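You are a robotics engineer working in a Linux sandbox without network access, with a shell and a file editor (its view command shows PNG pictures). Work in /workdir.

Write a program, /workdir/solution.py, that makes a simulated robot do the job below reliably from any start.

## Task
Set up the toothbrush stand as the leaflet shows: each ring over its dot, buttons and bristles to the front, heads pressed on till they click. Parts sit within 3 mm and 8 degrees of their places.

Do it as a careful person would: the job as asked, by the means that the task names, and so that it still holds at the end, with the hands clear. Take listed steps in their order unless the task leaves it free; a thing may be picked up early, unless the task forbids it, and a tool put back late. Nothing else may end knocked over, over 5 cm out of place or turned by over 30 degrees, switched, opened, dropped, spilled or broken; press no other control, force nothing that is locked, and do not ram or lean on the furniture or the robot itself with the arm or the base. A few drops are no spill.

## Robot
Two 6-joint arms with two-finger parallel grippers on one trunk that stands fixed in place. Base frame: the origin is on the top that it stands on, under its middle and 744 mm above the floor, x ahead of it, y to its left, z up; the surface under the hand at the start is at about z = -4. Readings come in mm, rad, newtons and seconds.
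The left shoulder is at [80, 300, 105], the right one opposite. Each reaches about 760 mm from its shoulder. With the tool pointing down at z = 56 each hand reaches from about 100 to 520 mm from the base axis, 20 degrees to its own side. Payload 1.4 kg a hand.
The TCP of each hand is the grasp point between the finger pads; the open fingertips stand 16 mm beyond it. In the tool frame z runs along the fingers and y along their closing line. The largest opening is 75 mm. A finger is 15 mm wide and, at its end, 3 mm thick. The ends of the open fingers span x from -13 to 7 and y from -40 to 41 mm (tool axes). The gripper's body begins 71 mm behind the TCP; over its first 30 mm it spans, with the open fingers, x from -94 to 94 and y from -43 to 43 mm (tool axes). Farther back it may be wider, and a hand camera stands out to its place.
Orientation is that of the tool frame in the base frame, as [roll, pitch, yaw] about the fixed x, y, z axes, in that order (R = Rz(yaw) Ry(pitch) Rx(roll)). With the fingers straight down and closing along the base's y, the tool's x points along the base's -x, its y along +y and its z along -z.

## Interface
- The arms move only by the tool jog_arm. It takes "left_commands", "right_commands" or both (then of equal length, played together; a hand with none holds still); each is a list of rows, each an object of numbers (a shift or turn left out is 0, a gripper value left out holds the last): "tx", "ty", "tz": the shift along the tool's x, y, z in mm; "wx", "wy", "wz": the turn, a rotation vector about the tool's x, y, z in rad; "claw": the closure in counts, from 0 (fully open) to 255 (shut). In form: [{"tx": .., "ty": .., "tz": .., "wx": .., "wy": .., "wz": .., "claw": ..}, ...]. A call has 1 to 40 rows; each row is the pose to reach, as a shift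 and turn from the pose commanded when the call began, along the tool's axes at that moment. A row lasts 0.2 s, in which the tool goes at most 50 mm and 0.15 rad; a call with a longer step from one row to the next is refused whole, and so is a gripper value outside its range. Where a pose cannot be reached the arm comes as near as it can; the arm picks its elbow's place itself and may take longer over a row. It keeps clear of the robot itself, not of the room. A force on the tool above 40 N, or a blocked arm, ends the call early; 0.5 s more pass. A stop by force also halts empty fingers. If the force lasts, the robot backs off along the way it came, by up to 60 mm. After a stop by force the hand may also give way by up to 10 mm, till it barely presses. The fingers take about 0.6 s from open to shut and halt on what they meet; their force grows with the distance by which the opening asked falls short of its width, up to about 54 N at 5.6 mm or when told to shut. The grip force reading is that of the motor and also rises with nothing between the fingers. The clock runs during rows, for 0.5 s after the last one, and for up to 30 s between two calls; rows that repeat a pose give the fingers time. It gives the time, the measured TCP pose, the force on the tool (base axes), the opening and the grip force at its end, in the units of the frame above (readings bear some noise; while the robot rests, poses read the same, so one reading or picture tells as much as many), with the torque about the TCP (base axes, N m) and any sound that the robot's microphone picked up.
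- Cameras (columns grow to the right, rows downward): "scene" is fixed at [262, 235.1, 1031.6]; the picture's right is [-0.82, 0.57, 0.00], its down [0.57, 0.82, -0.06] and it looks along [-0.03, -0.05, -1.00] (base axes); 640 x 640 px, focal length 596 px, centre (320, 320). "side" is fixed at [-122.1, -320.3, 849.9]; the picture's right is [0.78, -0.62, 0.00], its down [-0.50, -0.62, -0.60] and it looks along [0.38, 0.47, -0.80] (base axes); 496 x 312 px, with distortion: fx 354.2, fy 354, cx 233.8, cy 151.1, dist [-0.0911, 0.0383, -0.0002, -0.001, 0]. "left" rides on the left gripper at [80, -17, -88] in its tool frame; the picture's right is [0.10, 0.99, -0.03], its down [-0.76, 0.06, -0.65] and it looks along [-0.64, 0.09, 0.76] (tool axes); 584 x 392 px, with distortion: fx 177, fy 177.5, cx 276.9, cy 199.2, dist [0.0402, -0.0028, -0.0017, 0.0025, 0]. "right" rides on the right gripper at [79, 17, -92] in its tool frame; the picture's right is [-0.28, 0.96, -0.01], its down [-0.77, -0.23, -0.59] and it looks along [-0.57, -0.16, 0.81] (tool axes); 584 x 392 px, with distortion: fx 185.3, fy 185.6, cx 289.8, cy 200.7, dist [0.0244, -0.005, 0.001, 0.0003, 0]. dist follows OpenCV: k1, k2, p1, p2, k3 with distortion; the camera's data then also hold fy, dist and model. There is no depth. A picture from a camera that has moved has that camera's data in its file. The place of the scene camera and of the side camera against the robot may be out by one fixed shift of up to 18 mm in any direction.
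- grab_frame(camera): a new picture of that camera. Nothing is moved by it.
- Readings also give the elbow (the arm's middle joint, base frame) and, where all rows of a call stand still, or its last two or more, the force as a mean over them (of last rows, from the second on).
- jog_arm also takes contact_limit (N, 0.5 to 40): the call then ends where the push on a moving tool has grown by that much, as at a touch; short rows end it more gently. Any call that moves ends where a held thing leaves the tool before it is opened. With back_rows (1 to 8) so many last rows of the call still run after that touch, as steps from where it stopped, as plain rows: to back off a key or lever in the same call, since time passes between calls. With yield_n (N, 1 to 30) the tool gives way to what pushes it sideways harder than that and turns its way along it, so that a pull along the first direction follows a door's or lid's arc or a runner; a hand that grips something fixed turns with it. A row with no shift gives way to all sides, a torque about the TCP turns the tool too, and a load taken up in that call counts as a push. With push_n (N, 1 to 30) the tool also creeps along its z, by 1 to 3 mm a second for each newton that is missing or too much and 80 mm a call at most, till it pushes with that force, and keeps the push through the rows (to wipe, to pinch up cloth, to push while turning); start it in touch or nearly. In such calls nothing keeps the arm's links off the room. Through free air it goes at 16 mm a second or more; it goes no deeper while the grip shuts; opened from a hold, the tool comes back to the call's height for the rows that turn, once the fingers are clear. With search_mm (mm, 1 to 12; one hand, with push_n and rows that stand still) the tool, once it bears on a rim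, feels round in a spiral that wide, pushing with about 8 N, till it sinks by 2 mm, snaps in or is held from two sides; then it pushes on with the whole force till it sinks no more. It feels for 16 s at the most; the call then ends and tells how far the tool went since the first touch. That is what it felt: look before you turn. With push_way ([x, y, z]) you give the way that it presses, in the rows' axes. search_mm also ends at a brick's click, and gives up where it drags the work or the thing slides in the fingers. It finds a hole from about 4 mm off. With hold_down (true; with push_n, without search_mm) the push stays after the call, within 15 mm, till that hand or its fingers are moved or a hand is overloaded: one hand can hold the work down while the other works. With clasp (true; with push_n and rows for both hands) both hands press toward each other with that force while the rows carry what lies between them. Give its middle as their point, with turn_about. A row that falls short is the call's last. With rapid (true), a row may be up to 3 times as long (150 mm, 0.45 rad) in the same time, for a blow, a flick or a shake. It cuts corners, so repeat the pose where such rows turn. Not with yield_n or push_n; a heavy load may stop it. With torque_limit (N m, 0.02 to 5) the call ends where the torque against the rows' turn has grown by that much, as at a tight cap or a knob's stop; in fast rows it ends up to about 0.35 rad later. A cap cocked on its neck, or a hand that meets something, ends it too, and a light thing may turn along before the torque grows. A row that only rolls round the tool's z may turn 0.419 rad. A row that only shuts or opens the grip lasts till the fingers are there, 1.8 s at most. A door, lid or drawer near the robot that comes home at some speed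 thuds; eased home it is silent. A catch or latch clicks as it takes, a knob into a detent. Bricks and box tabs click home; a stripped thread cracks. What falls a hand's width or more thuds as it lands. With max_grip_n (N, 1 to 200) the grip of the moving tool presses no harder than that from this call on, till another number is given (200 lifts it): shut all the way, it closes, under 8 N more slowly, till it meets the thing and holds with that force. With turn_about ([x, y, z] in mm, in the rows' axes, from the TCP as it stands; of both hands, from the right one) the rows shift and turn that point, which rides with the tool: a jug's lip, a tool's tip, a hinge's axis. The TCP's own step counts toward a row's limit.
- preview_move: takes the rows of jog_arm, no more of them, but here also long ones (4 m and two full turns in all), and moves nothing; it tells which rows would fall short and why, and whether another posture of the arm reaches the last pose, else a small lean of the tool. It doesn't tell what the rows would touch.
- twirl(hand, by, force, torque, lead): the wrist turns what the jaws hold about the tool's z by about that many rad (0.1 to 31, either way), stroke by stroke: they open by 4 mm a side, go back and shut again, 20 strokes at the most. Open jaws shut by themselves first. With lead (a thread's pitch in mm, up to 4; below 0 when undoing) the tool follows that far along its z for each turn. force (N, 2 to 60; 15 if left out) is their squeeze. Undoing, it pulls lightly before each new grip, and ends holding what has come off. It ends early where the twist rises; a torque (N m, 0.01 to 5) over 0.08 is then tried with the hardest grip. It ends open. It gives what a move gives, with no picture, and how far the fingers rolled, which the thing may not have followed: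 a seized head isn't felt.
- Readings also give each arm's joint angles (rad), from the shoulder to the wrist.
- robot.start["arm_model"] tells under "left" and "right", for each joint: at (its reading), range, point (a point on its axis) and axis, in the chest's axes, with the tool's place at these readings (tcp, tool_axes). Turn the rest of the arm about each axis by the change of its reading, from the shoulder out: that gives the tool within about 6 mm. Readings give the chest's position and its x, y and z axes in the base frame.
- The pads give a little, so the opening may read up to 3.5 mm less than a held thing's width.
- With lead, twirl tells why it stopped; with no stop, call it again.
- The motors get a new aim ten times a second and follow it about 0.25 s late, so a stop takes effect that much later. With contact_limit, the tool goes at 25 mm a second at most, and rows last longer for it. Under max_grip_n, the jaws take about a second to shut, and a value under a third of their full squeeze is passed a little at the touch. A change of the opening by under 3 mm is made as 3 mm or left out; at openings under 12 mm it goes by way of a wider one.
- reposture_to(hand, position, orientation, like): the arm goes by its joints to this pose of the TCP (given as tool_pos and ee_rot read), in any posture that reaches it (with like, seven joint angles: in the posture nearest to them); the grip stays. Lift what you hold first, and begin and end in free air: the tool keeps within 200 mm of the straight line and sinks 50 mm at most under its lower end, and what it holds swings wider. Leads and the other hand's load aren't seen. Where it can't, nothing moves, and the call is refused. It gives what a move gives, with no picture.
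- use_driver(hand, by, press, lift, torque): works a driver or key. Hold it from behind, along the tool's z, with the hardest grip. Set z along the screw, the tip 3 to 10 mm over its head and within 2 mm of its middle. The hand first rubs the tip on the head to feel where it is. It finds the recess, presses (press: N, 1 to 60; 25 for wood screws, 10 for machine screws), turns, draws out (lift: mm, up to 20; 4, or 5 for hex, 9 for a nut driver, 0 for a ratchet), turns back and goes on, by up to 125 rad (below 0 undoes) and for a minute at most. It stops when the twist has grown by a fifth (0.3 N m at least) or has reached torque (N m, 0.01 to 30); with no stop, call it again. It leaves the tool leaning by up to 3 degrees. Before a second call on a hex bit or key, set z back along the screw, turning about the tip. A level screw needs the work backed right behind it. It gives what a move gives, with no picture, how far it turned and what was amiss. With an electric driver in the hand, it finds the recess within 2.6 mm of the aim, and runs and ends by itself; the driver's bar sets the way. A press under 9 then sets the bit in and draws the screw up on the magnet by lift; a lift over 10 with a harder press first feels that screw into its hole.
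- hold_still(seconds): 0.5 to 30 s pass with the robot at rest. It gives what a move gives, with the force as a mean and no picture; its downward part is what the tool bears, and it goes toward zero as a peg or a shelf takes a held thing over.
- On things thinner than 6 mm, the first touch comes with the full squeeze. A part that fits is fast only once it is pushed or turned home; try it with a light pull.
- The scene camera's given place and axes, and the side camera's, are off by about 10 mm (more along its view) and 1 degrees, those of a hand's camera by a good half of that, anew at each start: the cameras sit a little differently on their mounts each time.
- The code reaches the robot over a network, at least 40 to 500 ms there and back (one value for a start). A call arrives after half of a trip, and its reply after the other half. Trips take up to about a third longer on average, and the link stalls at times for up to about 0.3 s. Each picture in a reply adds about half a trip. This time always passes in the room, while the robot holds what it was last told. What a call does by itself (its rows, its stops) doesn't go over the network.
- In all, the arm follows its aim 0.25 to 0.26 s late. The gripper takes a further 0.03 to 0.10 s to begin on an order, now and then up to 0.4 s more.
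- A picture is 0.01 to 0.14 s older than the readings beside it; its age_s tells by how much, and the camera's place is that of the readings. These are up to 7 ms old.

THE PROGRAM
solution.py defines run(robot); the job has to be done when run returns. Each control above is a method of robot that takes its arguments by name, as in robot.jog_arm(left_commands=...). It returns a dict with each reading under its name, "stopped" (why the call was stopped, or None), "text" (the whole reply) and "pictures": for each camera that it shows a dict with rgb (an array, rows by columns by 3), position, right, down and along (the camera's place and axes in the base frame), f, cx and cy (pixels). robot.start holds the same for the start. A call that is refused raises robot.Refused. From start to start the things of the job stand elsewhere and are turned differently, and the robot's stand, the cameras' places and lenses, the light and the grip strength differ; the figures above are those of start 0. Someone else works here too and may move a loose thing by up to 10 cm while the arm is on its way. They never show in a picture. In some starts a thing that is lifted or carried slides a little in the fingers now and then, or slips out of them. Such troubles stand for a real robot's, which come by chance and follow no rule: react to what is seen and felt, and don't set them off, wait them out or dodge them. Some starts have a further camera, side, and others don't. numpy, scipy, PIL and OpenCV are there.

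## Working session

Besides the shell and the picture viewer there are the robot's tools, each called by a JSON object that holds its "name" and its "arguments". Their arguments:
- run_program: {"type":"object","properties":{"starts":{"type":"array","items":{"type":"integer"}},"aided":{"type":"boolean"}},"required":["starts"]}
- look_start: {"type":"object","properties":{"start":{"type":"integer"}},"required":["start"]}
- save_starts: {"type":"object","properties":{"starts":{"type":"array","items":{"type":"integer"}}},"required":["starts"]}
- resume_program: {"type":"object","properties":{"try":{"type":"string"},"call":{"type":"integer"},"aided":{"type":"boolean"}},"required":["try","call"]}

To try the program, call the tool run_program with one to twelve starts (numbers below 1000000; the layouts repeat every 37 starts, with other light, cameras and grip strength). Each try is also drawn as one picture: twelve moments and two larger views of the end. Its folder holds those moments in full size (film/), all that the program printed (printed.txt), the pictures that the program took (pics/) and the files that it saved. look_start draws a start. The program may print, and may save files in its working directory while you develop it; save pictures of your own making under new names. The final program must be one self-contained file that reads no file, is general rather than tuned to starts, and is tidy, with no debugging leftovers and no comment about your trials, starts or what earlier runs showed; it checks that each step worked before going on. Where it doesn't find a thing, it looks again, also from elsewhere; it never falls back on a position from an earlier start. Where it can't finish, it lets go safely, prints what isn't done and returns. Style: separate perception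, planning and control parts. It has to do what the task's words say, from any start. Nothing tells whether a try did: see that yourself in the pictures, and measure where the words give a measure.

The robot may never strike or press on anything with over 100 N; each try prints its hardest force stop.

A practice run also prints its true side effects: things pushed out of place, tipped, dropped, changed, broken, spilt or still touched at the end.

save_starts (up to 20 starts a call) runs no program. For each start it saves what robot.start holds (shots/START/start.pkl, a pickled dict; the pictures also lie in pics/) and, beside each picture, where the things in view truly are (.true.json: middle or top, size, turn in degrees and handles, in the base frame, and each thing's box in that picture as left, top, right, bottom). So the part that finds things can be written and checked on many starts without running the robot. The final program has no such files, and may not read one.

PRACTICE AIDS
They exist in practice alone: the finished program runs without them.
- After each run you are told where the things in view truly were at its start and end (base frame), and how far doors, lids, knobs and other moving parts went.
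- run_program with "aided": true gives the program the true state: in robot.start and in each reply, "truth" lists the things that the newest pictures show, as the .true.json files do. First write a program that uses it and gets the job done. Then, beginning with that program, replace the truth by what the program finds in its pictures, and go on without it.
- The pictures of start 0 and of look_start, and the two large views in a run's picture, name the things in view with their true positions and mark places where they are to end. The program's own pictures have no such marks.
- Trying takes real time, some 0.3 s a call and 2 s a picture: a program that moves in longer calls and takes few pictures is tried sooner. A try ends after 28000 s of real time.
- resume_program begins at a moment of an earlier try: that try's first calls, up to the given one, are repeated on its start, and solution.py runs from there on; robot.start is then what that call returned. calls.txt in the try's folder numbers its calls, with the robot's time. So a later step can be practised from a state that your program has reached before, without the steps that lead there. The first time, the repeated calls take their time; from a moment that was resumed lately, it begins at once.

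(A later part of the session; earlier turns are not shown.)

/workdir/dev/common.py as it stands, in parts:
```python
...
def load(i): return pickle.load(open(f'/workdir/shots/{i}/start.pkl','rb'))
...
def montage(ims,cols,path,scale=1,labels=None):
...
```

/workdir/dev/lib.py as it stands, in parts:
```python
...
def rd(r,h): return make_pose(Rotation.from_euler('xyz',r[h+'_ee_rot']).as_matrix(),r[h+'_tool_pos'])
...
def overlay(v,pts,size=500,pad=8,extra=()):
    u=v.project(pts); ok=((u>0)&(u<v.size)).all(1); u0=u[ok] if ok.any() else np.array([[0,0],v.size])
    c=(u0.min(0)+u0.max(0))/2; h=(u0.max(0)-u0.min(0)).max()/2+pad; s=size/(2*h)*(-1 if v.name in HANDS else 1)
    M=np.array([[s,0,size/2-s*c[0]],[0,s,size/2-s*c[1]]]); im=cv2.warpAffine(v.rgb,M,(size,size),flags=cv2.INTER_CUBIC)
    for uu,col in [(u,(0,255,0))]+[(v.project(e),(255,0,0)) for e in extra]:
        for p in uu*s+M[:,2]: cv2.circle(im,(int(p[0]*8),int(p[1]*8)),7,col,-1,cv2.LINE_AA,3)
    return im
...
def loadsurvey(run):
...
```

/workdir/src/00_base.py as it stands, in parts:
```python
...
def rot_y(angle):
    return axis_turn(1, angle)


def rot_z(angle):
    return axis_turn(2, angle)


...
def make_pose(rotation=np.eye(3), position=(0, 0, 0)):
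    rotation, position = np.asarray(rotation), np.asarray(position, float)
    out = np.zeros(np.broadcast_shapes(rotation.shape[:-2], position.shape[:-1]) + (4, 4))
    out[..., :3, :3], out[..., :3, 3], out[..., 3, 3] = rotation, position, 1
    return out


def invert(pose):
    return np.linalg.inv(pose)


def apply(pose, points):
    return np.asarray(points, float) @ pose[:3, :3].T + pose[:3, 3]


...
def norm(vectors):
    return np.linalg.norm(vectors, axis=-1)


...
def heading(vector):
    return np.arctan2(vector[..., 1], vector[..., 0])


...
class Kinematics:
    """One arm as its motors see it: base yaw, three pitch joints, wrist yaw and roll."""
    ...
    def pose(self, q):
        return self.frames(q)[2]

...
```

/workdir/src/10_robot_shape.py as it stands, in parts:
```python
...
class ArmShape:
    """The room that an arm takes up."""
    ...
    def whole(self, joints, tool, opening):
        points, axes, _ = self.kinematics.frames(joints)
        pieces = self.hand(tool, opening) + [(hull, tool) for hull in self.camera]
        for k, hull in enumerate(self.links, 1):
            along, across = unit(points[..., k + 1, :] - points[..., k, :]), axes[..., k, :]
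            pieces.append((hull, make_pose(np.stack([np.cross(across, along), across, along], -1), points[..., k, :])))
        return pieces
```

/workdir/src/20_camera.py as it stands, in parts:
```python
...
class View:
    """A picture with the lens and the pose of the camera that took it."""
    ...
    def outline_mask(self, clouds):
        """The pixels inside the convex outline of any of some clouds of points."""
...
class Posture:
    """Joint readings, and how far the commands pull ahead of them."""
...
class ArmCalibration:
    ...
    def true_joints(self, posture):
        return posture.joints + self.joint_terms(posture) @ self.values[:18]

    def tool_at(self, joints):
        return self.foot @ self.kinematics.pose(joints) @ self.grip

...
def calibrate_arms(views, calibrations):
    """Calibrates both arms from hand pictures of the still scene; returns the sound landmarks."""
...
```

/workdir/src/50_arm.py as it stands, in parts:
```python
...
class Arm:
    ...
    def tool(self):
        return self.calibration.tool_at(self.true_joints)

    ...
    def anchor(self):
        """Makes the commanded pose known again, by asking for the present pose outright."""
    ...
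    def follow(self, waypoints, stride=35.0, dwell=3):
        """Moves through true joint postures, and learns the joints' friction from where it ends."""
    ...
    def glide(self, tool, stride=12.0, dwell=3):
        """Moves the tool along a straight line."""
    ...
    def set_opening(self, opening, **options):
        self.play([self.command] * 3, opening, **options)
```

```bash
cd /workdir/dev; cat > t15.py <<'E'
from lib import *
s=load(1); h='left'; k=Kinematics(s,h); mount=invert(rd(s,h))@View(h,s['pictures'][h]).pose; sh=ArmShape(k,mount)
TOUR=[(0,-.1,1.4,1.3,0,0),(-.4,-.5,1.7,1.4,0,0),(-1,-.2,1.6,1.3,-.4,.6),(-.9,-.3,1.9,1.3,-1,1.7),(-.4,-.2,1.7,1.3,-.6,1.3),(-.2,-.4,1.7,1.3,-.3,.9),(0,-.1,1.45,1.3,.6,1.1),(.2,-.7,1.9,1.3,.9,.1),
(-.9,0,1.35,1.2,0,0),(-.6,.2,1.2,1.3,.3,-.8),(-.2,-.1,1.7,1.4,.9,-.8),(0,-.5,1.95,1.3,.7,-1.5),(.2,-.2,1.8,1.3,.8,-1.8),(.2,-.3,1.7,1.3,.3,-.9),(0,-.6,1.7,1.3,0,0),(1.1,-.6,2.05,1.3,1,-1.7),(.7,-.1,1.6,1.3,.5,-.8),(1.2,-.4,1.7,1.3,.2,-1),(1.5,-.1,1.7,1.3,.7,-1.3),(0,-.6,1.7,1.3,0,0)]
def ext(q):
    C=[apply(P,hl.corners) for hl,P in sh.whole(q,k.pose(q),14)]; A=np.vstack(C); return np.array([A[:,0].max(),A[:,1].min(),A[:,1].max(),np.vstack(C[:8])[:,2].min(),norm(A[:,:2]).min()])
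for a,b in zip(TOUR,TOUR[1:]):
    E=np.array([ext(q) for q in np.linspace(a,b,15)]); print(b,E[-1].round(),np.r_[E[:,0].max(),E[:,1].min(),E[:,2].max(),E[:,3:].min(0)].round())
E
python t15.py; cd ..; cat > solution.py <<'E'
import sys; sys.path.insert(0,'/workdir/dev')
import lib; from lib import *
lib.debug=lambda *a:None
TOUR=[(0,-.1,1.4,1.3,0,0),(-.4,-.5,1.7,1.4,0,0),(-1,-.2,1.6,1.3,-.4,.6),(-.9,-.3,1.9,1.3,-1,1.7),(-.4,-.2,1.7,1.3,-.6,1.3),(-.2,-.4,1.7,1.3,-.3,.9),(0,-.1,1.45,1.3,.6,1.1),(.2,-.7,1.9,1.3,.9,.1),
(-.9,0,1.35,1.2,0,0),(-.6,.2,1.2,1.3,.3,-.8),(-.2,-.1,1.7,1.4,.9,-.8),(0,-.5,1.95,1.3,.7,-1.5),(.2,-.2,1.8,1.3,.8,-1.8),(.2,-.3,1.7,1.3,.3,-.9)]
OUT=[(1.1,-.6,2.05,1.3,1,-1.7),(.7,-.1,1.6,1.3,.5,-.8),(1.5,-.1,1.7,1.3,.7,-1.3),(1.2,-.4,1.7,1.3,.2,-1)]
PARK=(0,-.6,1.7,1.3,0,0)
def run(robot):
    AA=[Arm(robot,h) for h in HANDS]; out=[]
    M={'left':np.ones(6),'right':np.array([-1,1,1,1,-1,-1])}
    for A in AA:
        p=A.tool[:3,3]; az=heading(p-A.kinematics.base); A.glide(make_pose(rot_z(az)@rot_y(-.55)@rot_z(-az)@A.tool[:3,:3],[p[0],p[1],255]),stride=20); A.anchor(); A.set_opening(14)
    AA[1].follow([PARK*M['right']])
    def tour(A,B,qs):
        for q in qs:
            A.follow([q*M[A.hand]],stride=45); r=robot.grab_frame(camera=A.hand)
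            out.append(dict(name=A.hand,pic=r['pictures'][A.hand],command=A.command,opening=A.opening,other=(B.joints,B.command,B.opening),truth=r.get('truth'),force=A.force,read=A.joints))
        A.follow([PARK*M[A.hand]],stride=45)
    for A,B in (AA,AA[::-1]): tour(A,B,TOUR)
    H=np.mean([t['centre'] for o in out for t in o['truth'] if t['name'].endswith('handle')],0)
    if H[1]>300: tour(*AA,OUT)
    else: tour(*AA[::-1],OUT if H[1]<230 else OUT[:2])
    for n in ('scene','side'):
        if n in robot.start['pictures']:
            r=robot.grab_frame(camera=n); out.append(dict(name=n,pic=r['pictures'][n],truth=r.get('truth')))
    pickle.dump((dict(robot.start),out),open('survey.pkl','wb'))
E
cp solution.py dev/collect.py
```

```text
(-0.4, -0.5, 1.7, 1.4, 0, 0) [296. 167. 401. 237. 256.] [416. 167. 401. 237. 256.]
(-1, -0.2, 1.6, 1.3, -0.4, 0.6) [291.  38. 387. 233. 159.] [309.  38. 410. 231. 159.]
(-0.9, -0.3, 1.9, 1.3, -1, 1.7) [347.  84. 408. 229. 190.] [347.  38. 408. 229. 159.]
(-0.4, -0.2, 1.7, 1.3, -0.6, 1.3) [366. 159. 383. 242. 256.] [366.  84. 408. 229. 190.]
(-0.2, -0.4, 1.7, 1.3, -0.3, 0.9) [343. 213. 416. 248. 262.] [366. 159. 416. 242. 256.]
(0, -0.1, 1.45, 1.3, 0.6, 1.1) [403. 184. 386. 248. 256.] [403. 184. 416. 236. 256.]
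(0.2, -0.7, 1.9, 1.3, 0.9, 0.1) [271. 182. 369. 257. 240.] [403. 182. 386. 248. 240.]
(-0.9, 0, 1.35, 1.2, 0, 0) [336. -31. 342. 241. 197.] [350. -31. 383. 241. 197.]
(-0.6, 0.2, 1.2, 1.3, 0.3, -0.8) [410.   8. 349. 230. 192.] [410. -31. 349. 229. 170.]
(-0.2, -0.1, 1.7, 1.4, 0.9, -0.8) [368.  88. 352. 232. 226.] [410.   8. 352. 230. 192.]
(0, -0.5, 1.95, 1.3, 0.7, -1.5) [304. 136. 348. 232. 233.] [368.  88. 355. 232. 220.]
(0.2, -0.2, 1.8, 1.3, 0.8, -1.8) [370. 188. 401. 226. 242.] [370. 136. 401. 226. 233.]
(0.2, -0.3, 1.7, 1.3, 0.3, -0.9) [366. 178. 391. 226. 238.] [370. 169. 401. 226. 238.]
(0, -0.6, 1.7, 1.3, 0, 0) [289. 256. 344. 266. 263.] [366. 178. 391. 226. 238.]
(1.1, -0.6, 2.05, 1.3, 1, -1.7) [298. 120. 476. 234. 122.] [299. 120. 476. 234. 122.]
(0.7, -0.1, 1.6, 1.3, 0.5, -0.8) [359. 237. 522. 223. 243.] [359. 120. 522. 223. 122.]
(1.2, -0.4, 1.7, 1.3, 0.2, -1) [259. 163. 566. 243. 171.] [359. 163. 566. 223. 171.]
(1.5, -0.1, 1.7, 1.3, 0.7, -1.3) [235. 251. 634. 222. 257.] [264. 163. 634. 222. 171.]
(0, -0.6, 1.7, 1.3, 0, 0) [289. 256. 344. 266. 263.] [320. 188. 634. 222. 188.]
```

{"name": "run_program", "arguments": {"starts": [1,2,4,5,9,12,19,20,21,23,24,30], "aided": true}}

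```text
start 1: the program ran to its end; ended at 127 s after 76 calls; force stops 0; side effects: none; picture: runs/012_start1/film.png
truly, at the start (base frame, mm): toothbrush handle middle [136.0, 474.0, 78.0], turned 79.0 degrees; pink ring middle [232.0, 404.0, 8.0], turned 146.0 degrees; brush cover middle [126.0, -64.0, 8.0], turned -10.0 degrees; toothbrush handle middle [206.0, 492.0, 78.0], turned -111.0 degrees; teal ring middle [150.0, 363.0, 8.0], turned 141.0 degrees; brush cover middle [245.0, -196.0, 8.0], turned -86.0 degrees; toothbrush handle middle [276.0, 510.0, 78.0], turned 144.0 degrees; yellow ring middle [298.0, 402.0, 8.0], turned -159.0 degrees; brush cover middle [465.0, 46.0, 17.0], turned 176.0 degrees; mint rinsing cup middle [393.0, 217.0, 41.0], turned -118.0 degrees; mint rinsing cup middle [416.0, 148.0, 41.0], turned 122.0 degrees; brush head middle [277.0, -100.0, 39.0], turned -120.0 degrees; brush head middle [364.0, -77.0, 39.0], turned -99.0 degrees; brush head middle [429.0, -63.0, 39.0], turned -61.0 degrees; blue pyjama shorts middle [430.0, -331.0, 28.0], its own corners (two of the hem, then the upper outer ends) [[432.0, -379.0, -4.0], [545.0, -344.0, -4.0], [531.0, -235.0, 0.0], [380.0, -247.0, -2.0]], the middle of its top edge [499.0, -291.0, -4.0], 19% lying open; toothbrush work board middle [412.0, 232.0, 6.0], turned -76.0 degrees
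truly, at the end (base frame, mm): toothbrush handle middle [136.0, 474.0, 78.0], turned 79.0 degrees; pink ring middle [232.0, 404.0, 8.0], turned 146.0 degrees; brush cover middle [126.0, -64.0, 8.0], turned -10.0 degrees; toothbrush handle middle [206.0, 492.0, 78.0], turned -111.0 degrees; teal ring middle [150.0, 363.0, 8.0], turned 141.0 degrees; brush cover middle [245.0, -196.0, 8.0], turned -86.0 degrees; toothbrush handle middle [276.0, 510.0, 78.0], turned 144.0 degrees; yellow ring middle [298.0, 402.0, 8.0], turned -159.0 degrees; brush cover middle [465.0, 46.0, 17.0], turned 176.0 degrees; mint rinsing cup middle [393.0, 217.0, 41.0], turned -118.0 degrees; mint rinsing cup middle [416.0, 148.0, 41.0], turned 122.0 degrees; brush head middle [277.0, -100.0, 39.0], turned -120.0 degrees; brush head middle [364.0, -77.0, 39.0], turned -99.0 degrees; brush head middle [429.0, -63.0, 39.0], turned -61.0 degrees; toothbrush stand middle [253.0, 191.0, 23.0], turned -76.0 degrees; blue pyjama shorts middle [429.0, -331.0, 26.0], its own corners (two of the hem, then the upper outer ends) [[432.0, -379.0, -4.0], [545.0, -344.0, -4.0], [531.0, -235.0, -1.0], [380.0, -248.0, -2.0]], the middle of its top edge [499.0, -290.0, -4.0], 19% lying open

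start 2: the program ran to its end; ended at 149 s after 76 calls; force stops 0; side effects: none; picture: runs/012_start2/film.png
truly, at the start (base frame, mm): toothbrush handle middle [315.0, 372.0, 73.0], turned -168.0 degrees; pink ring middle [341.0, 267.0, 4.0], turned -19.0 degrees; brush cover middle [138.0, -93.0, 5.0], turned -30.0 degrees; toothbrush handle middle [386.0, 359.0, 73.0], turned -128.0 degrees; teal ring middle [290.0, 309.0, 4.0], turned 9.0 degrees; brush cover middle [328.0, -155.0, 13.0], turned -136.0 degrees; toothbrush handle middle [456.0, 346.0, 73.0], turned 137.0 degrees; yellow ring middle [456.0, 255.0, 4.0], turned 163.0 degrees; brush cover middle [369.0, -123.0, 13.0], turned 20.0 degrees; mint rinsing cup middle [498.0, 136.0, 37.0], turned -112.0 degrees; mint rinsing cup middle [431.0, -50.0, 37.0], turned 59.0 degrees; brush head middle [210.0, -201.0, 35.0], turned -146.0 degrees; brush head middle [286.0, -207.0, 35.0], turned -127.0 degrees; brush head middle [354.0, -256.0, 35.0], turned -107.0 degrees; blue pyjama shorts middle [245.0, -479.0, 24.0], its own corners (two of the hem, then the upper outer ends) [[226.0, -524.0, -8.0], [344.0, -540.0, -7.0], [377.0, -435.0, -4.0], [234.0, -383.0, -6.0]], the middle of its top edge [324.0, -472.0, -7.0], 19% lying open; toothbrush stand middle [304.0, 68.0, 19.0], turned -100.0 degrees
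truly, at the end (base frame, mm): toothbrush handle middle [315.0, 372.0, 73.0], turned -168.0 degrees; pink ring middle [341.0, 267.0, 4.0], turned -19.0 degrees; brush cover middle [138.0, -93.0, 5.0], turned -30.0 degrees; toothbrush handle middle [386.0, 359.0, 73.0], turned -128.0 degrees; teal ring middle [290.0, 309.0, 4.0], turned 9.0 degrees; brush cover middle [328.0, -155.0, 13.0], turned -136.0 degrees; toothbrush handle middle [456.0, 346.0, 73.0], turned 137.0 degrees; yellow ring middle [456.0, 255.0, 4.0], turned 163.0 degrees; brush cover middle [369.0, -123.0, 13.0], turned 20.0 degrees; mint rinsing cup middle [498.0, 136.0, 37.0], turned -112.0 degrees; mint rinsing cup middle [431.0, -50.0, 37.0], turned 59.0 degrees; brush head middle [210.0, -201.0, 35.0], turned -146.0 degrees; brush head middle [286.0, -207.0, 35.0], turned -127.0 degrees; brush head middle [354.0, -256.0, 35.0], turned -107.0 degrees; blue pyjama shorts middle [245.0, -479.0, 24.0], its own corners (two of the hem, then the upper outer ends) [[226.0, -524.0, -8.0], [344.0, -540.0, -7.0], [377.0, -435.0, -4.0], [234.0, -383.0, -6.0]], the middle of its top edge [324.0, -472.0, -7.0], 19% lying open; toothbrush stand middle [304.0, 68.0, 19.0], turned -100.0 degrees

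start 4: the program ran to its end; ended at 132 s after 76 calls; force stops 0; side effects: none; picture: runs/012_start4/film.png
truly, at the start (base frame, mm): toothbrush handle middle [269.0, 348.0, 79.0], turned -47.0 degrees; pink ring middle [311.0, 244.0, 12.0], turned 162.0 degrees; brush cover middle [-6.0, -128.0, 12.0], turned 7.0 degrees; toothbrush handle middle [338.0, 337.0, 79.0], turned -31.0 degrees; teal ring middle [266.0, 244.0, 12.0], turned 25.0 degrees; brush cover middle [118.0, -29.0, 12.0], turned -53.0 degrees; toothbrush handle middle [406.0, 326.0, 79.0], turned 91.0 degrees; yellow ring middle [416.0, 235.0, 12.0], turned -95.0 degrees; brush cover middle [337.0, -186.0, 21.0], turned -1.0 degrees; mint rinsing cup middle [369.0, -6.0, 44.0], turned 26.0 degrees; mint rinsing cup middle [435.0, -179.0, 44.0], turned -173.0 degrees; brush head middle [179.0, -204.0, 42.0], turned -66.0 degrees; brush head middle [262.0, -225.0, 42.0], turned -54.0 degrees; brush head middle [316.0, -220.0, 42.0], turned -44.0 degrees; toothbrush work board middle [420.0, 29.0, 10.0], turned -99.0 degrees; toothbrush stand middle [265.0, 53.0, 26.0], turned -99.0 degrees
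truly, at the end (base frame, mm): toothbrush handle middle [269.0, 348.0, 79.0], turned -47.0 degrees; pink ring middle [311.0, 244.0, 12.0], turned 162.0 degrees; brush cover middle [-6.0, -128.0, 12.0], turned 7.0 degrees; toothbrush handle middle [338.0, 337.0, 79.0], turned -31.0 degrees; teal ring middle [266.0, 244.0, 12.0], turned 25.0 degrees; brush cover middle [118.0, -29.0, 12.0], turned -53.0 degrees; toothbrush handle middle [406.0, 326.0, 79.0], turned 91.0 degrees; yellow ring middle [416.0, 235.0, 12.0], turned -95.0 degrees; brush cover middle [337.0, -186.0, 21.0], turned -1.0 degrees; mint rinsing cup middle [369.0, -6.0, 44.0], turned 26.0 degrees; mint rinsing cup middle [435.0, -179.0, 44.0], turned -173.0 degrees; brush head middle [179.0, -204.0, 42.0], turned -66.0 degrees; brush head middle [262.0, -225.0, 42.0], turned -54.0 degrees; brush head middle [316.0, -220.0, 42.0], turned -44.0 degrees; blue pyjama shorts middle [213.0, -494.0, 32.0], its own corners (two of the hem, then the upper outer ends) [[195.0, -540.0, 1.0], [313.0, -553.0, 1.0], [343.0, -447.0, 4.0], [200.0, -398.0, 3.0]], the middle of its top edge [292.0, -485.0, 1.0], 19% lying open; toothbrush stand middle [265.0, 53.0, 26.0], turned -99.0 degrees

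start 5: the program ran to its end; ended at 139 s after 76 calls; force stops 0; side effects: none; picture: runs/012_start5/film.png
truly, at the start (base frame, mm): toothbrush handle middle [327.0, 415.0, 78.0], turned -34.0 degrees; pink ring middle [364.0, 318.0, 8.0], turned 149.0 degrees; brush cover middle [63.0, -142.0, 8.0], turned -142.0 degrees; toothbrush handle middle [399.0, 403.0, 78.0], turned 169.0 degrees; teal ring middle [437.0, 344.0, 8.0], turned 145.0 degrees; brush cover middle [319.0, -149.0, 17.0], turned 123.0 degrees; toothbrush handle middle [470.0, 390.0, 78.0], turned -155.0 degrees; yellow ring middle [303.0, 336.0, 8.0], turned 64.0 degrees; brush cover middle [470.0, -179.0, 17.0], turned 68.0 degrees; mint rinsing cup middle [503.0, 269.0, 41.0], turned 173.0 degrees; mint rinsing cup middle [397.0, -29.0, 41.0], turned -100.0 degrees; brush head middle [237.0, -182.0, 39.0], turned -85.0 degrees; brush head middle [284.0, -181.0, 39.0], turned -131.0 degrees; brush head middle [386.0, -201.0, 39.0], turned -92.0 degrees; green coupling middle [330.0, 590.0, 12.0], turned -109.0 degrees; blue pyjama shorts middle [265.0, -441.0, 28.0], its own corners (two of the hem, then the upper outer ends) [[247.0, -486.0, -4.0], [364.0, -501.0, -4.0], [397.0, -396.0, -1.0], [254.0, -345.0, -2.0]], the middle of its top edge [344.0, -433.0, -4.0], 19% lying open
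truly, at the end (base frame, mm): toothbrush handle middle [327.0, 415.0, 78.0], turned -34.0 degrees; pink ring middle [364.0, 318.0, 8.0], turned 149.0 degrees; brush cover middle [63.0, -142.0, 8.0], turned -142.0 degrees; toothbrush handle middle [399.0, 403.0, 78.0], turned 169.0 degrees; teal ring middle [437.0, 344.0, 8.0], turned 145.0 degrees; brush cover middle [319.0, -149.0, 17.0], turned 123.0 degrees; toothbrush handle middle [470.0, 390.0, 78.0], turned -155.0 degrees; yellow ring middle [303.0, 336.0, 8.0], turned 64.0 degrees; brush cover middle [470.0, -179.0, 17.0], turned 68.0 degrees; mint rinsing cup middle [503.0, 269.0, 41.0], turned 173.0 degrees; mint rinsing cup middle [397.0, -29.0, 41.0], turned -100.0 degrees; brush head middle [237.0, -182.0, 39.0], turned -85.0 degrees; brush head middle [284.0, -181.0, 39.0], turned -131.0 degrees; brush head middle [386.0, -201.0, 39.0], turned -92.0 degrees; blue pyjama shorts middle [265.0, -441.0, 28.0], its own corners (two of the hem, then the upper outer ends) [[247.0, -486.0, -4.0], [364.0, -501.0, -4.0], [397.0, -396.0, -1.0], [254.0, -345.0, -2.0]], the middle of its top edge [344.0, -433.0, -4.0], 19% lying open; toothbrush stand middle [318.0, 107.0, 23.0], turned -100.0 degrees

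start 9: the program ran to its end; ended at 133 s after 76 calls; force stops 0; side effects: none; picture: runs/012_start9/film.png
truly, at the start (base frame, mm): toothbrush handle middle [231.0, 392.0, 75.0], turned 135.0 degrees; pink ring middle [219.0, 328.0, 6.0], turned -173.0 degrees; brush cover middle [337.0, -142.0, 15.0], turned -16.0 degrees; toothbrush handle middle [301.0, 391.0, 75.0], turned 64.0 degrees; teal ring middle [350.0, 321.0, 6.0], turned -59.0 degrees; brush cover middle [194.0, -26.0, 15.0], turned -176.0 degrees; toothbrush handle middle [372.0, 390.0, 75.0], turned -167.0 degrees; yellow ring middle [277.0, 302.0, 6.0], turned -100.0 degrees; brush cover middle [419.0, -105.0, 15.0], turned -37.0 degrees; mint rinsing cup middle [440.0, 189.0, 39.0], turned 158.0 degrees; mint rinsing cup middle [444.0, 21.0, 39.0], turned -101.0 degrees; brush head middle [211.0, -226.0, 37.0], turned -112.0 degrees; brush head middle [287.0, -191.0, 37.0], turned -39.0 degrees; brush head middle [340.0, -186.0, 37.0], turned -106.0 degrees; blue pyjama shorts middle [296.0, -456.0, 26.0], its own corners (two of the hem, then the upper outer ends) [[285.0, -503.0, -5.0], [403.0, -500.0, -5.0], [419.0, -391.0, -2.0], [270.0, -363.0, -4.0]], the middle of its top edge [373.0, -436.0, -5.0], 19% lying open; toothbrush work board middle [428.0, 91.0, 4.0], turned -91.0 degrees
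truly, at the end (base frame, mm): toothbrush handle middle [231.0, 392.0, 75.0], turned 135.0 degrees; pink ring middle [219.0, 328.0, 6.0], turned -173.0 degrees; brush cover middle [337.0, -142.0, 15.0], turned -16.0 degrees; toothbrush handle middle [301.0, 391.0, 75.0], turned 64.0 degrees; teal ring middle [350.0, 321.0, 6.0], turned -59.0 degrees; brush cover middle [194.0, -26.0, 15.0], turned -176.0 degrees; toothbrush handle middle [372.0, 390.0, 75.0], turned -167.0 degrees; yellow ring middle [277.0, 302.0, 6.0], turned -100.0 degrees; brush cover middle [419.0, -105.0, 15.0], turned -37.0 degrees; mint rinsing cup middle [440.0, 189.0, 39.0], turned 158.0 degrees; mint rinsing cup middle [444.0, 21.0, 39.0], turned -101.0 degrees; brush head middle [211.0, -226.0, 37.0], turned -112.0 degrees; brush head middle [287.0, -191.0, 37.0], turned -39.0 degrees; brush head middle [340.0, -186.0, 37.0], turned -106.0 degrees; blue pyjama shorts middle [296.0, -456.0, 26.0], its own corners (two of the hem, then the upper outer ends) [[285.0, -503.0, -5.0], [403.0, -500.0, -5.0], [419.0, -391.0, -2.0], [270.0, -363.0, -4.0]], the middle of its top edge [373.0, -436.0, -5.0], 19% lying open; toothbrush stand middle [268.0, 94.0, 21.0], turned -91.0 degrees

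start 12: the program ran to its end; ended at 119 s after 76 calls; force stops 0; side effects: none; picture: runs/012_start12/film.png
truly, at the start (base frame, mm): toothbrush handle middle [145.0, 451.0, 76.0], turned 14.0 degrees; pink ring middle [166.0, 359.0, 8.0], turned -128.0 degrees; brush cover middle [306.0, -55.0, 17.0], turned 107.0 degrees; toothbrush handle middle [214.0, 464.0, 76.0], turned -145.0 degrees; teal ring middle [307.0, 374.0, 8.0], turned -166.0 degrees; brush cover middle [74.0, -40.0, 8.0], turned -57.0 degrees; toothbrush handle middle [284.0, 476.0, 76.0], turned -111.0 degrees; yellow ring middle [220.0, 381.0, 8.0], turned -133.0 degrees; brush cover middle [413.0, -27.0, 17.0], turned 161.0 degrees; mint rinsing cup middle [331.0, 189.0, 41.0], turned 104.0 degrees; mint rinsing cup middle [341.0, 114.0, 41.0], turned 171.0 degrees; brush head middle [255.0, -107.0, 38.0], turned -82.0 degrees; brush head middle [314.0, -133.0, 38.0], turned -77.0 degrees; brush head middle [398.0, -86.0, 38.0], turned -79.0 degrees; pink coupling middle [203.0, 682.0, 12.0], turned -86.0 degrees; orange coupling middle [178.0, 585.0, 12.0], turned -28.0 degrees
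truly, at the end (base frame, mm): toothbrush handle middle [145.0, 451.0, 76.0], turned 14.0 degrees; pink ring middle [166.0, 359.0, 8.0], turned -128.0 degrees; brush cover middle [306.0, -55.0, 17.0], turned 107.0 degrees; toothbrush handle middle [214.0, 464.0, 76.0], turned -145.0 degrees; teal ring middle [307.0, 374.0, 8.0], turned -166.0 degrees; brush cover middle [74.0, -40.0, 8.0], turned -57.0 degrees; toothbrush handle middle [284.0, 476.0, 76.0], turned -111.0 degrees; yellow ring middle [220.0, 381.0, 8.0], turned -133.0 degrees; brush cover middle [413.0, -27.0, 17.0], turned 161.0 degrees; mint rinsing cup middle [331.0, 189.0, 41.0], turned 104.0 degrees; mint rinsing cup middle [341.0, 114.0, 41.0], turned 171.0 degrees; brush head middle [255.0, -107.0, 38.0], turned -82.0 degrees; brush head middle [314.0, -133.0, 38.0], turned -77.0 degrees; brush head middle [398.0, -86.0, 38.0], turned -79.0 degrees; blue pyjama shorts middle [369.0, -367.0, 28.0], its own corners (two of the hem, then the upper outer ends) [[368.0, -416.0, -3.0], [483.0, -390.0, -3.0], [478.0, -280.0, 0.0], [326.0, -280.0, -2.0]], the middle of its top edge [441.0, -333.0, -3.0], 19% lying open; toothbrush stand middle [238.0, 167.0, 23.0], turned -80.0 degrees

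start 19: the program ran to its end; ended at 124 s after 76 calls; force stops 0; side effects: none; picture: runs/012_start19/film.png
truly, at the start (base frame, mm): toothbrush handle middle [287.0, 362.0, 73.0], turned 152.0 degrees; pink ring middle [285.0, 302.0, 3.0], turned -158.0 degrees; brush cover middle [163.0, -306.0, 1.0], turned 177.0 degrees; toothbrush handle middle [358.0, 351.0, 73.0], turned 109.0 degrees; teal ring middle [425.0, 231.0, 3.0], turned 104.0 degrees; brush cover middle [310.0, -209.0, 12.0], turned 44.0 degrees; toothbrush handle middle [430.0, 341.0, 73.0], turned 50.0 degrees; yellow ring middle [352.0, 285.0, 3.0], turned 125.0 degrees; brush cover middle [359.0, -38.0, 12.0], turned -35.0 degrees; mint rinsing cup middle [470.0, 98.0, 37.0], turned -58.0 degrees; mint rinsing cup middle [423.0, -192.0, 37.0], turned 94.0 degrees; brush head middle [209.0, -240.0, 34.0], turned -73.0 degrees; brush head middle [280.0, -231.0, 34.0], turned -107.0 degrees; brush head middle [314.0, -261.0, 34.0], turned -129.0 degrees; blue pyjama shorts middle [247.0, -495.0, 23.0], its own corners (two of the hem, then the upper outer ends) [[230.0, -541.0, -9.0], [347.0, -552.0, -9.0], [377.0, -446.0, -5.0], [233.0, -399.0, -7.0]], the middle of its top edge [326.0, -485.0, -8.0], 19% lying open; orange coupling middle [378.0, 523.0, 7.0], turned -108.0 degrees
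truly, at the end (base frame, mm): toothbrush handle middle [287.0, 362.0, 73.0], turned 152.0 degrees; pink ring middle [285.0, 302.0, 3.0], turned -158.0 degrees; brush cover middle [163.0, -306.0, 1.0], turned 177.0 degrees; toothbrush handle middle [358.0, 351.0, 73.0], turned 109.0 degrees; teal ring middle [425.0, 231.0, 3.0], turned 104.0 degrees; brush cover middle [310.0, -209.0, 12.0], turned 44.0 degrees; toothbrush handle middle [430.0, 341.0, 73.0], turned 50.0 degrees; yellow ring middle [352.0, 285.0, 3.0], turned 125.0 degrees; brush cover middle [359.0, -38.0, 12.0], turned -35.0 degrees; mint rinsing cup middle [470.0, 98.0, 37.0], turned -58.0 degrees; mint rinsing cup middle [423.0, -192.0, 37.0], turned 94.0 degrees; brush head middle [209.0, -240.0, 34.0], turned -73.0 degrees; brush head middle [280.0, -231.0, 34.0], turned -107.0 degrees; brush head middle [314.0, -261.0, 34.0], turned -129.0 degrees; blue pyjama shorts middle [247.0, -495.0, 23.0], its own corners (two of the hem, then the upper outer ends) [[230.0, -541.0, -9.0], [347.0, -552.0, -9.0], [377.0, -446.0, -5.0], [233.0, -399.0, -7.0]], the middle of its top edge [326.0, -485.0, -8.0], 19% lying open; toothbrush stand middle [285.0, 54.0, 18.0], turned -98.0 degrees

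start 20: the program ran to its end; ended at 129 s after 76 calls; force stops 0; side effects: none; picture: runs/012_start20/film.png
truly, at the start (base frame, mm): toothbrush handle middle [227.0, 32.0, 82.0], turned -155.0 degrees; pink ring middle [252.0, -61.0, 10.0], turned 40.0 degrees; brush cover middle [230.0, -582.0, 20.0], turned 26.0 degrees; toothbrush handle middle [302.0, 38.0, 82.0], turned -69.0 degrees; teal ring middle [285.0, -45.0, 10.0], turned 96.0 degrees; brush cover middle [240.0, -461.0, 20.0], turned -40.0 degrees; toothbrush handle middle [377.0, 44.0, 82.0], turned 129.0 degrees; yellow ring middle [389.0, -36.0, 10.0], turned 174.0 degrees; brush cover middle [420.0, -353.0, 20.0], turned -157.0 degrees; mint rinsing cup middle [427.0, -204.0, 45.0], turned 6.0 degrees; mint rinsing cup middle [492.0, -466.0, 45.0], turned 90.0 degrees; brush head middle [250.0, -595.0, 42.0], turned -85.0 degrees; brush head middle [323.0, -581.0, 42.0], turned -122.0 degrees; brush head middle [427.0, -569.0, 42.0], turned -96.0 degrees; inlet block middle [450.0, 252.0, 45.0], turned -85.0 degrees; pink coupling middle [330.0, 265.0, 14.0], turned -95.0 degrees
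truly, at the end (base frame, mm): toothbrush handle middle [227.0, 32.0, 82.0], turned -155.0 degrees; pink ring middle [252.0, -61.0, 10.0], turned 40.0 degrees; brush cover middle [230.0, -582.0, 20.0], turned 26.0 degrees; toothbrush handle middle [302.0, 38.0, 82.0], turned -69.0 degrees; teal ring middle [285.0, -45.0, 10.0], turned 96.0 degrees; brush cover middle [240.0, -461.0, 20.0], turned -40.0 degrees; toothbrush handle middle [377.0, 44.0, 82.0], turned 129.0 degrees; yellow ring middle [389.0, -36.0, 10.0], turned 174.0 degrees; brush cover middle [420.0, -353.0, 20.0], turned -157.0 degrees; mint rinsing cup middle [427.0, -204.0, 45.0], turned 6.0 degrees; mint rinsing cup middle [492.0, -466.0, 45.0], turned 90.0 degrees; brush head middle [250.0, -595.0, 42.0], turned -85.0 degrees; brush head middle [323.0, -581.0, 42.0], turned -122.0 degrees; brush head middle [427.0, -569.0, 42.0], turned -96.0 degrees; toothbrush stand middle [297.0, -277.0, 26.0], turned -85.0 degrees; blue coupling middle [236.0, 257.0, 14.0], turned -95.0 degrees

start 21: the program ran to its end; ended at 112 s after 76 calls; force stops 0; side effects: none; picture: runs/012_start21/film.png
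truly, at the start (base frame, mm): toothbrush handle middle [211.0, 345.0, 75.0], turned -177.0 degrees; pink ring middle [289.0, 256.0, 4.0], turned -48.0 degrees; brush cover middle [388.0, -341.0, 4.0], turned -145.0 degrees; toothbrush handle middle [284.0, 354.0, 75.0], turned -90.0 degrees; teal ring middle [231.0, 234.0, 4.0], turned -173.0 degrees; brush cover middle [295.0, -333.0, 4.0], turned -119.0 degrees; toothbrush handle middle [357.0, 364.0, 75.0], turned 67.0 degrees; yellow ring middle [348.0, 280.0, 4.0], turned -79.0 degrees; brush cover middle [455.0, -160.0, 13.0], turned 50.0 degrees; mint rinsing cup middle [453.0, 88.0, 38.0], turned -112.0 degrees; mint rinsing cup middle [420.0, -63.0, 38.0], turned 121.0 degrees; brush head middle [275.0, -266.0, 36.0], turned -64.0 degrees; brush head middle [356.0, -238.0, 36.0], turned -75.0 degrees; brush head middle [436.0, -264.0, 36.0], turned -81.0 degrees; blue pyjama shorts middle [408.0, -495.0, 24.0], its own corners (two of the hem, then the upper outer ends) [[404.0, -543.0, -8.0], [521.0, -522.0, -8.0], [520.0, -412.0, -5.0], [369.0, -406.0, -6.0]], the middle of its top edge [482.0, -464.0, -8.0], 19% lying open; toothbrush leaflet middle [616.0, 145.0, 141.0], turned -83.0 degrees
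truly, at the end (base frame, mm): toothbrush handle middle [211.0, 345.0, 75.0], turned -177.0 degrees; pink ring middle [289.0, 256.0, 4.0], turned -48.0 degrees; brush cover middle [388.0, -341.0, 4.0], turned -145.0 degrees; toothbrush handle middle [284.0, 354.0, 75.0], turned -90.0 degrees; teal ring middle [231.0, 234.0, 4.0], turned -173.0 degrees; brush cover middle [295.0, -333.0, 4.0], turned -119.0 degrees; toothbrush handle middle [357.0, 364.0, 75.0], turned 67.0 degrees; yellow ring middle [348.0, 280.0, 4.0], turned -79.0 degrees; brush cover middle [455.0, -160.0, 13.0], turned 50.0 degrees; mint rinsing cup middle [453.0, 88.0, 38.0], turned -112.0 degrees; mint rinsing cup middle [420.0, -63.0, 38.0], turned 121.0 degrees; brush head middle [275.0, -266.0, 36.0], turned -64.0 degrees; brush head middle [356.0, -238.0, 36.0], turned -75.0 degrees; brush head middle [436.0, -264.0, 36.0], turned -81.0 degrees; green coupling middle [154.0, 450.0, 8.0], turned -25.0 degrees; orange coupling middle [312.0, 509.0, 8.0], turned -22.0 degrees

start 23: the program ran to its end; ended at 112 s after 76 calls; force stops 0; side effects: none; picture: runs/012_start23/film.png
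truly, at the start (base frame, mm): toothbrush handle middle [222.0, 20.0, 72.0], turned 117.0 degrees; pink ring middle [240.0, -74.0, 4.0], turned -180.0 degrees; brush cover middle [106.0, -443.0, 4.0], turned -176.0 degrees; toothbrush handle middle [293.0, 22.0, 72.0], turned -176.0 degrees; teal ring middle [301.0, -76.0, 4.0], turned 21.0 degrees; brush cover middle [250.0, -544.0, 13.0], turned -12.0 degrees; toothbrush handle middle [363.0, 23.0, 72.0], turned -49.0 degrees; yellow ring middle [372.0, -50.0, 4.0], turned 146.0 degrees; brush cover middle [405.0, -355.0, 13.0], turned 137.0 degrees; mint rinsing cup middle [411.0, -273.0, 36.0], turned -46.0 degrees; mint rinsing cup middle [484.0, -476.0, 36.0], turned -166.0 degrees; brush head middle [233.0, -571.0, 34.0], turned -115.0 degrees; brush head middle [288.0, -594.0, 34.0], turned -86.0 degrees; brush head middle [380.0, -576.0, 34.0], turned -156.0 degrees; inlet block middle [396.0, 215.0, 39.0], turned -91.0 degrees; toothbrush work board middle [430.0, -271.0, 2.0], turned -89.0 degrees
truly, at the end (base frame, mm): toothbrush handle middle [222.0, 20.0, 72.0], turned 117.0 degrees; pink ring middle [240.0, -74.0, 4.0], turned -180.0 degrees; toothbrush handle middle [293.0, 22.0, 72.0], turned -176.0 degrees; teal ring middle [301.0, -76.0, 4.0], turned 21.0 degrees; brush cover middle [250.0, -544.0, 13.0], turned -12.0 degrees; toothbrush handle middle [363.0, 23.0, 72.0], turned -49.0 degrees; yellow ring middle [372.0, -50.0, 4.0], turned 146.0 degrees; brush cover middle [405.0, -355.0, 13.0], turned 137.0 degrees; mint rinsing cup middle [411.0, -273.0, 36.0], turned -46.0 degrees; mint rinsing cup middle [484.0, -476.0, 36.0], turned -166.0 degrees; brush head middle [233.0, -571.0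, 34.0], turned -115.0 degrees; brush head middle [288.0, -594.0, 34.0], turned -86.0 degrees; brush head middle [380.0, -576.0, 34.0], turned -156.0 degrees; pink coupling middle [295.0, 279.0, 8.0], turned -53.0 degrees; blue coupling middle [184.0, 240.0, 8.0], turned -32.0 degrees; toothbrush stand middle [270.0, -274.0, 18.0], turned -89.0 degrees

start 24: the program ran to its end; ended at 117 s after 76 calls; force stops 0; side effects: none; picture: runs/012_start24/film.png
truly, at the start (base frame, mm): toothbrush handle middle [220.0, 115.0, 80.0], turned -13.0 degrees; pink ring middle [393.0, 35.0, 8.0], turned 15.0 degrees; brush cover middle [314.0, -470.0, 18.0], turned -77.0 degrees; toothbrush handle middle [294.0, 123.0, 80.0], turned 122.0 degrees; teal ring middle [297.0, 22.0, 8.0], turned 0.0 degrees; brush cover middle [255.0, -536.0, 18.0], turned -127.0 degrees; toothbrush handle middle [368.0, 131.0, 80.0], turned -42.0 degrees; yellow ring middle [203.0, 38.0, 8.0], turned -125.0 degrees; brush cover middle [506.0, -390.0, 18.0], turned 146.0 degrees; mint rinsing cup middle [440.0, -140.0, 43.0], turned 59.0 degrees; mint rinsing cup middle [448.0, -411.0, 43.0], turned 156.0 degrees; brush head middle [301.0, -500.0, 40.0], turned -140.0 degrees; brush head middle [340.0, -512.0, 40.0], turned -124.0 degrees; brush head middle [439.0, -500.0, 40.0], turned -66.0 degrees; inlet block middle [390.0, 327.0, 43.0], turned -113.0 degrees; pink coupling middle [310.0, 308.0, 12.0], turned -122.0 degrees
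truly, at the end (base frame, mm): toothbrush handle middle [220.0, 115.0, 80.0], turned -13.0 degrees; pink ring middle [393.0, 35.0, 8.0], turned 15.0 degrees; brush cover middle [314.0, -470.0, 18.0], turned -77.0 degrees; toothbrush handle middle [294.0, 123.0, 80.0], turned 122.0 degrees; teal ring middle [297.0, 22.0, 8.0], turned 0.0 degrees; brush cover middle [255.0, -536.0, 18.0], turned -127.0 degrees; toothbrush handle middle [368.0, 131.0, 80.0], turned -42.0 degrees; yellow ring middle [203.0, 38.0, 8.0], turned -125.0 degrees; brush cover middle [506.0, -390.0, 18.0], turned 146.0 degrees; mint rinsing cup middle [440.0, -140.0, 43.0], turned 59.0 degrees; mint rinsing cup middle [448.0, -411.0, 43.0], turned 156.0 degrees; brush head middle [301.0, -500.0, 40.0], turned -140.0 degrees; brush head middle [340.0, -512.0, 40.0], turned -124.0 degrees; brush head middle [439.0, -500.0, 40.0], turned -66.0 degrees; orange coupling middle [242.0, 263.0, 12.0], turned -122.0 degrees; pink coupling middle [310.0, 308.0, 12.0], turned -122.0 degrees

start 30: the program ran to its end; ended at 106 s after 72 calls; force stops 0; side effects: none; picture: runs/012_start30/film.png
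truly, at the start (base frame, mm): toothbrush handle middle [279.0, 287.0, 82.0], turned 99.0 degrees; pink ring middle [322.0, 188.0, 11.0], turned 9.0 degrees; brush cover middle [152.0, -228.0, 10.0], turned -95.0 degrees; toothbrush handle middle [352.0, 280.0, 82.0], turned 138.0 degrees; teal ring middle [267.0, 174.0, 11.0], turned -72.0 degrees; brush cover middle [139.0, -148.0, 12.0], turned -152.0 degrees; toothbrush handle middle [425.0, 273.0, 82.0], turned -150.0 degrees; yellow ring middle [419.0, 212.0, 11.0], turned -154.0 degrees; brush cover middle [444.0, -205.0, 21.0], turned -93.0 degrees; mint rinsing cup middle [430.0, -2.0, 45.0], turned 124.0 degrees; mint rinsing cup middle [425.0, -119.0, 45.0], turned 50.0 degrees; brush head middle [231.0, -310.0, 43.0], turned -109.0 degrees; brush head middle [297.0, -344.0, 43.0], turned -45.0 degrees; brush head middle [377.0, -319.0, 43.0], turned -63.0 degrees; orange coupling middle [364.0, 450.0, 15.0], turned -105.0 degrees; inlet block middle [532.0, 472.0, 46.0], turned -95.0 degrees
truly, at the end (base frame, mm): toothbrush handle middle [279.0, 287.0, 82.0], turned 99.0 degrees; pink ring middle [322.0, 188.0, 11.0], turned 9.0 degrees; brush cover middle [152.0, -228.0, 10.0], turned -95.0 degrees; toothbrush handle middle [352.0, 280.0, 82.0], turned 138.0 degrees; teal ring middle [267.0, 174.0, 11.0], turned -72.0 degrees; brush cover middle [139.0, -148.0, 12.0], turned -152.0 degrees; toothbrush handle middle [425.0, 273.0, 82.0], turned -150.0 degrees; yellow ring middle [419.0, 212.0, 11.0], turned -154.0 degrees; brush cover middle [444.0, -205.0, 21.0], turned -93.0 degrees; mint rinsing cup middle [430.0, -2.0, 45.0], turned 124.0 degrees; mint rinsing cup middle [425.0, -119.0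, 45.0], turned 50.0 degrees; brush head middle [231.0, -310.0, 43.0], turned -109.0 degrees; brush head middle [297.0, -344.0, 43.0], turned -45.0 degrees; brush head middle [377.0, -319.0, 43.0], turned -63.0 degrees; green coupling middle [270.0, 459.0, 15.0], turned -105.0 degrees; orange coupling middle [364.0, 450.0, 15.0], turned -105.0 degrees
```

```bash
cd /workdir/dev; cat >> lib.py <<'E'
SURV=['011_start3','011_start13']+[f'012_start{i}' for i in (1,2,4,5,9,12,19,20,21,23,24,30)]
def survey(run):
    s,V,F,cal,sh=loadsurvey(run); f=f'/workdir/dev/cache/{run}.pkl'
    if not os.path.exists(f):
        X=calibrate_arms(V,cal); pickle.dump(([v.pose for v in V],{h:cal[h].values for h in HANDS},X),open(f,'wb'))
    P,vals,X=pickle.load(open(f,'rb'))
    for h in HANDS: cal[h].values=vals[h]
    for v,p in zip(V,P):
        v.pose=p; c=cal[v.name]; o=HANDS[1-HANDS.index(v.name)]; v.tool=p@invert(c.mount); pcs=sh[v.name].whole(c.true_joints(v.posture),v.tool,v.opening); qo=cal[o].true_joints(Posture(v.other[0],np.zeros(6)))
        v.blocked=ndimage.binary_dilation(v.outline_mask([apply(P,h.rim) for h,P in pcs[:6]+pcs[8:]+sh[o].whole(qo,cal[o].tool_at(qo),v.other[2])]),iterations=2)
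    T={}
    for v in V+F:
        for t in v.truth: T[(t['name'],round(t['centre'][0]/8),round(t['centre'][1]/8))]=t
    return s,V,F,cal,X,list(T.values())
E
mkdir -p cache; cat > t16.py <<'E'
from lib import *
A=[]
for run in SURV:
    s,V,F,cal,X,T=survey(run)
    for h in HANDS: A.append(np.r_[cal[h].values[:18]*1e3,cal[h].values[18:21],cal[h].values[21:24]*1e3,cal[h].values[24:27],cal[h].values[27:]*1e3])
A=np.array(A); np.set_printoptions(precision=1); print(A.mean(0),A.std(0),abs(A).max(0),sep='\n')
print([t for t in T if 'stand' in t['name']])
E
python t16.py
```

```text
calibration 627 3120 0.22718090328254315 [1.03 0.19 0.34 0.71 0.87 0.58]
calibration 1036 5242 0.23587991050450366 [1.08 0.4  0.47 0.58 0.55 0.58]
calibration 701 3388 0.21283045373839438 [0.58 0.21 0.26 0.4  0.73 0.48]
calibration 907 4903 0.23616750613252352 [0.63 0.3  0.37 0.54 0.65 0.44]
calibration 928 4679 0.24904099781165343 [0.68 0.19 0.27 0.48 0.52 0.41]
calibration 734 3696 0.22437101418505917 [0.87 0.23 0.32 0.59 0.62 0.75]
calibration 831 4212 0.23009789451141976 [0.69 0.22 0.3  0.51 0.62 0.54]
calibration 774 4193 0.24768715271715674 [0.79 0.24 0.35 0.72 0.82 0.58]
calibration 840 4246 0.22118978641695938 [0.68 0.26 0.34 0.57 0.62 0.64]
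calibration 810 4068 0.24004151064268342 [0.73 0.31 0.37 0.54 0.72 0.7 ]
calibration 782 3832 0.2263834935659902 [0.79 0.19 0.26 0.47 0.7  0.4 ]
calibration 1227 6994 0.23841881530412679 [1.12 0.51 0.42 0.61 1.35 1.32]
calibration 954 5112 0.2453138141762659 [0.52 0.27 0.36 0.59 0.56 0.47]
calibration 789 3902 0.23148615387012672 [0.58 0.31 0.36 0.41 0.59 0.42]
[ -0.8   4.7  -7.3   0.7  -0.5 -14.    0.    1.    1.4   3.9  14.8   0.   -2.6  -0.6  -0.5  -0.5  -0.8  -1.1  -1.3  -1.7   5.2  -0.5  -0.4  -1.1   0.    0.   -0.   -0.
   0.   -0. ]
[14.8  5.1  6.4 34.9 24.8 40.3  0.   0.2  0.2  1.1  2.4  0.   0.3  0.1  0.1  0.1  0.2  0.2  3.2  3.4  6.9  6.4  4.8  5.   3.   1.2  0.6  1.8  2.4  0.1]
[ 41.   14.5  27.5  73.1  62.9 110.3   0.    1.3   1.9   6.1  20.7   0.1   3.2   0.9   0.8   0.9   1.1   1.4   6.6  10.6  18.3  14.7  11.3  16.3   7.7   2.5   1.5   4.8
   4.7   0.3]
[{'name': 'toothbrush stand', 'centre': [294.0, -23.0, 27.0], 'size': [316.0, 98.0, 39.0], 'yaw': -95.0, 'tilt': 0, 'foot_top_z': [7.0, 46.0]}]
```

```bash
cd /workdir/dev; cat > t17.py <<'E'
from lib import *
ims=[]
for run in SURV[:9]:
    s,V,F,cal,X,T=survey(run)
    for h in HANDS:
        W=[v for v in V if v.name==h]; v=W[0]; v.rgb=(255*(np.mean([w.rgb for w in W],0)/255)**.7).astype(np.uint8); o=v.opening/2
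        P=np.array([(x,sd*(o+y),z) for sd in(-1,1) for x,y,z in[(5,0,16),(5,3,16),(-3,0,16),(6,0,0),(6,8,0),(-20,0,0),(6,0,-22),(6,15,-22)]])
        ims.append(overlay(v,apply(v.tool,P),size=320))
montage(ims,6,'a.png')
E
python t17.py
```

```text
(no output)
```

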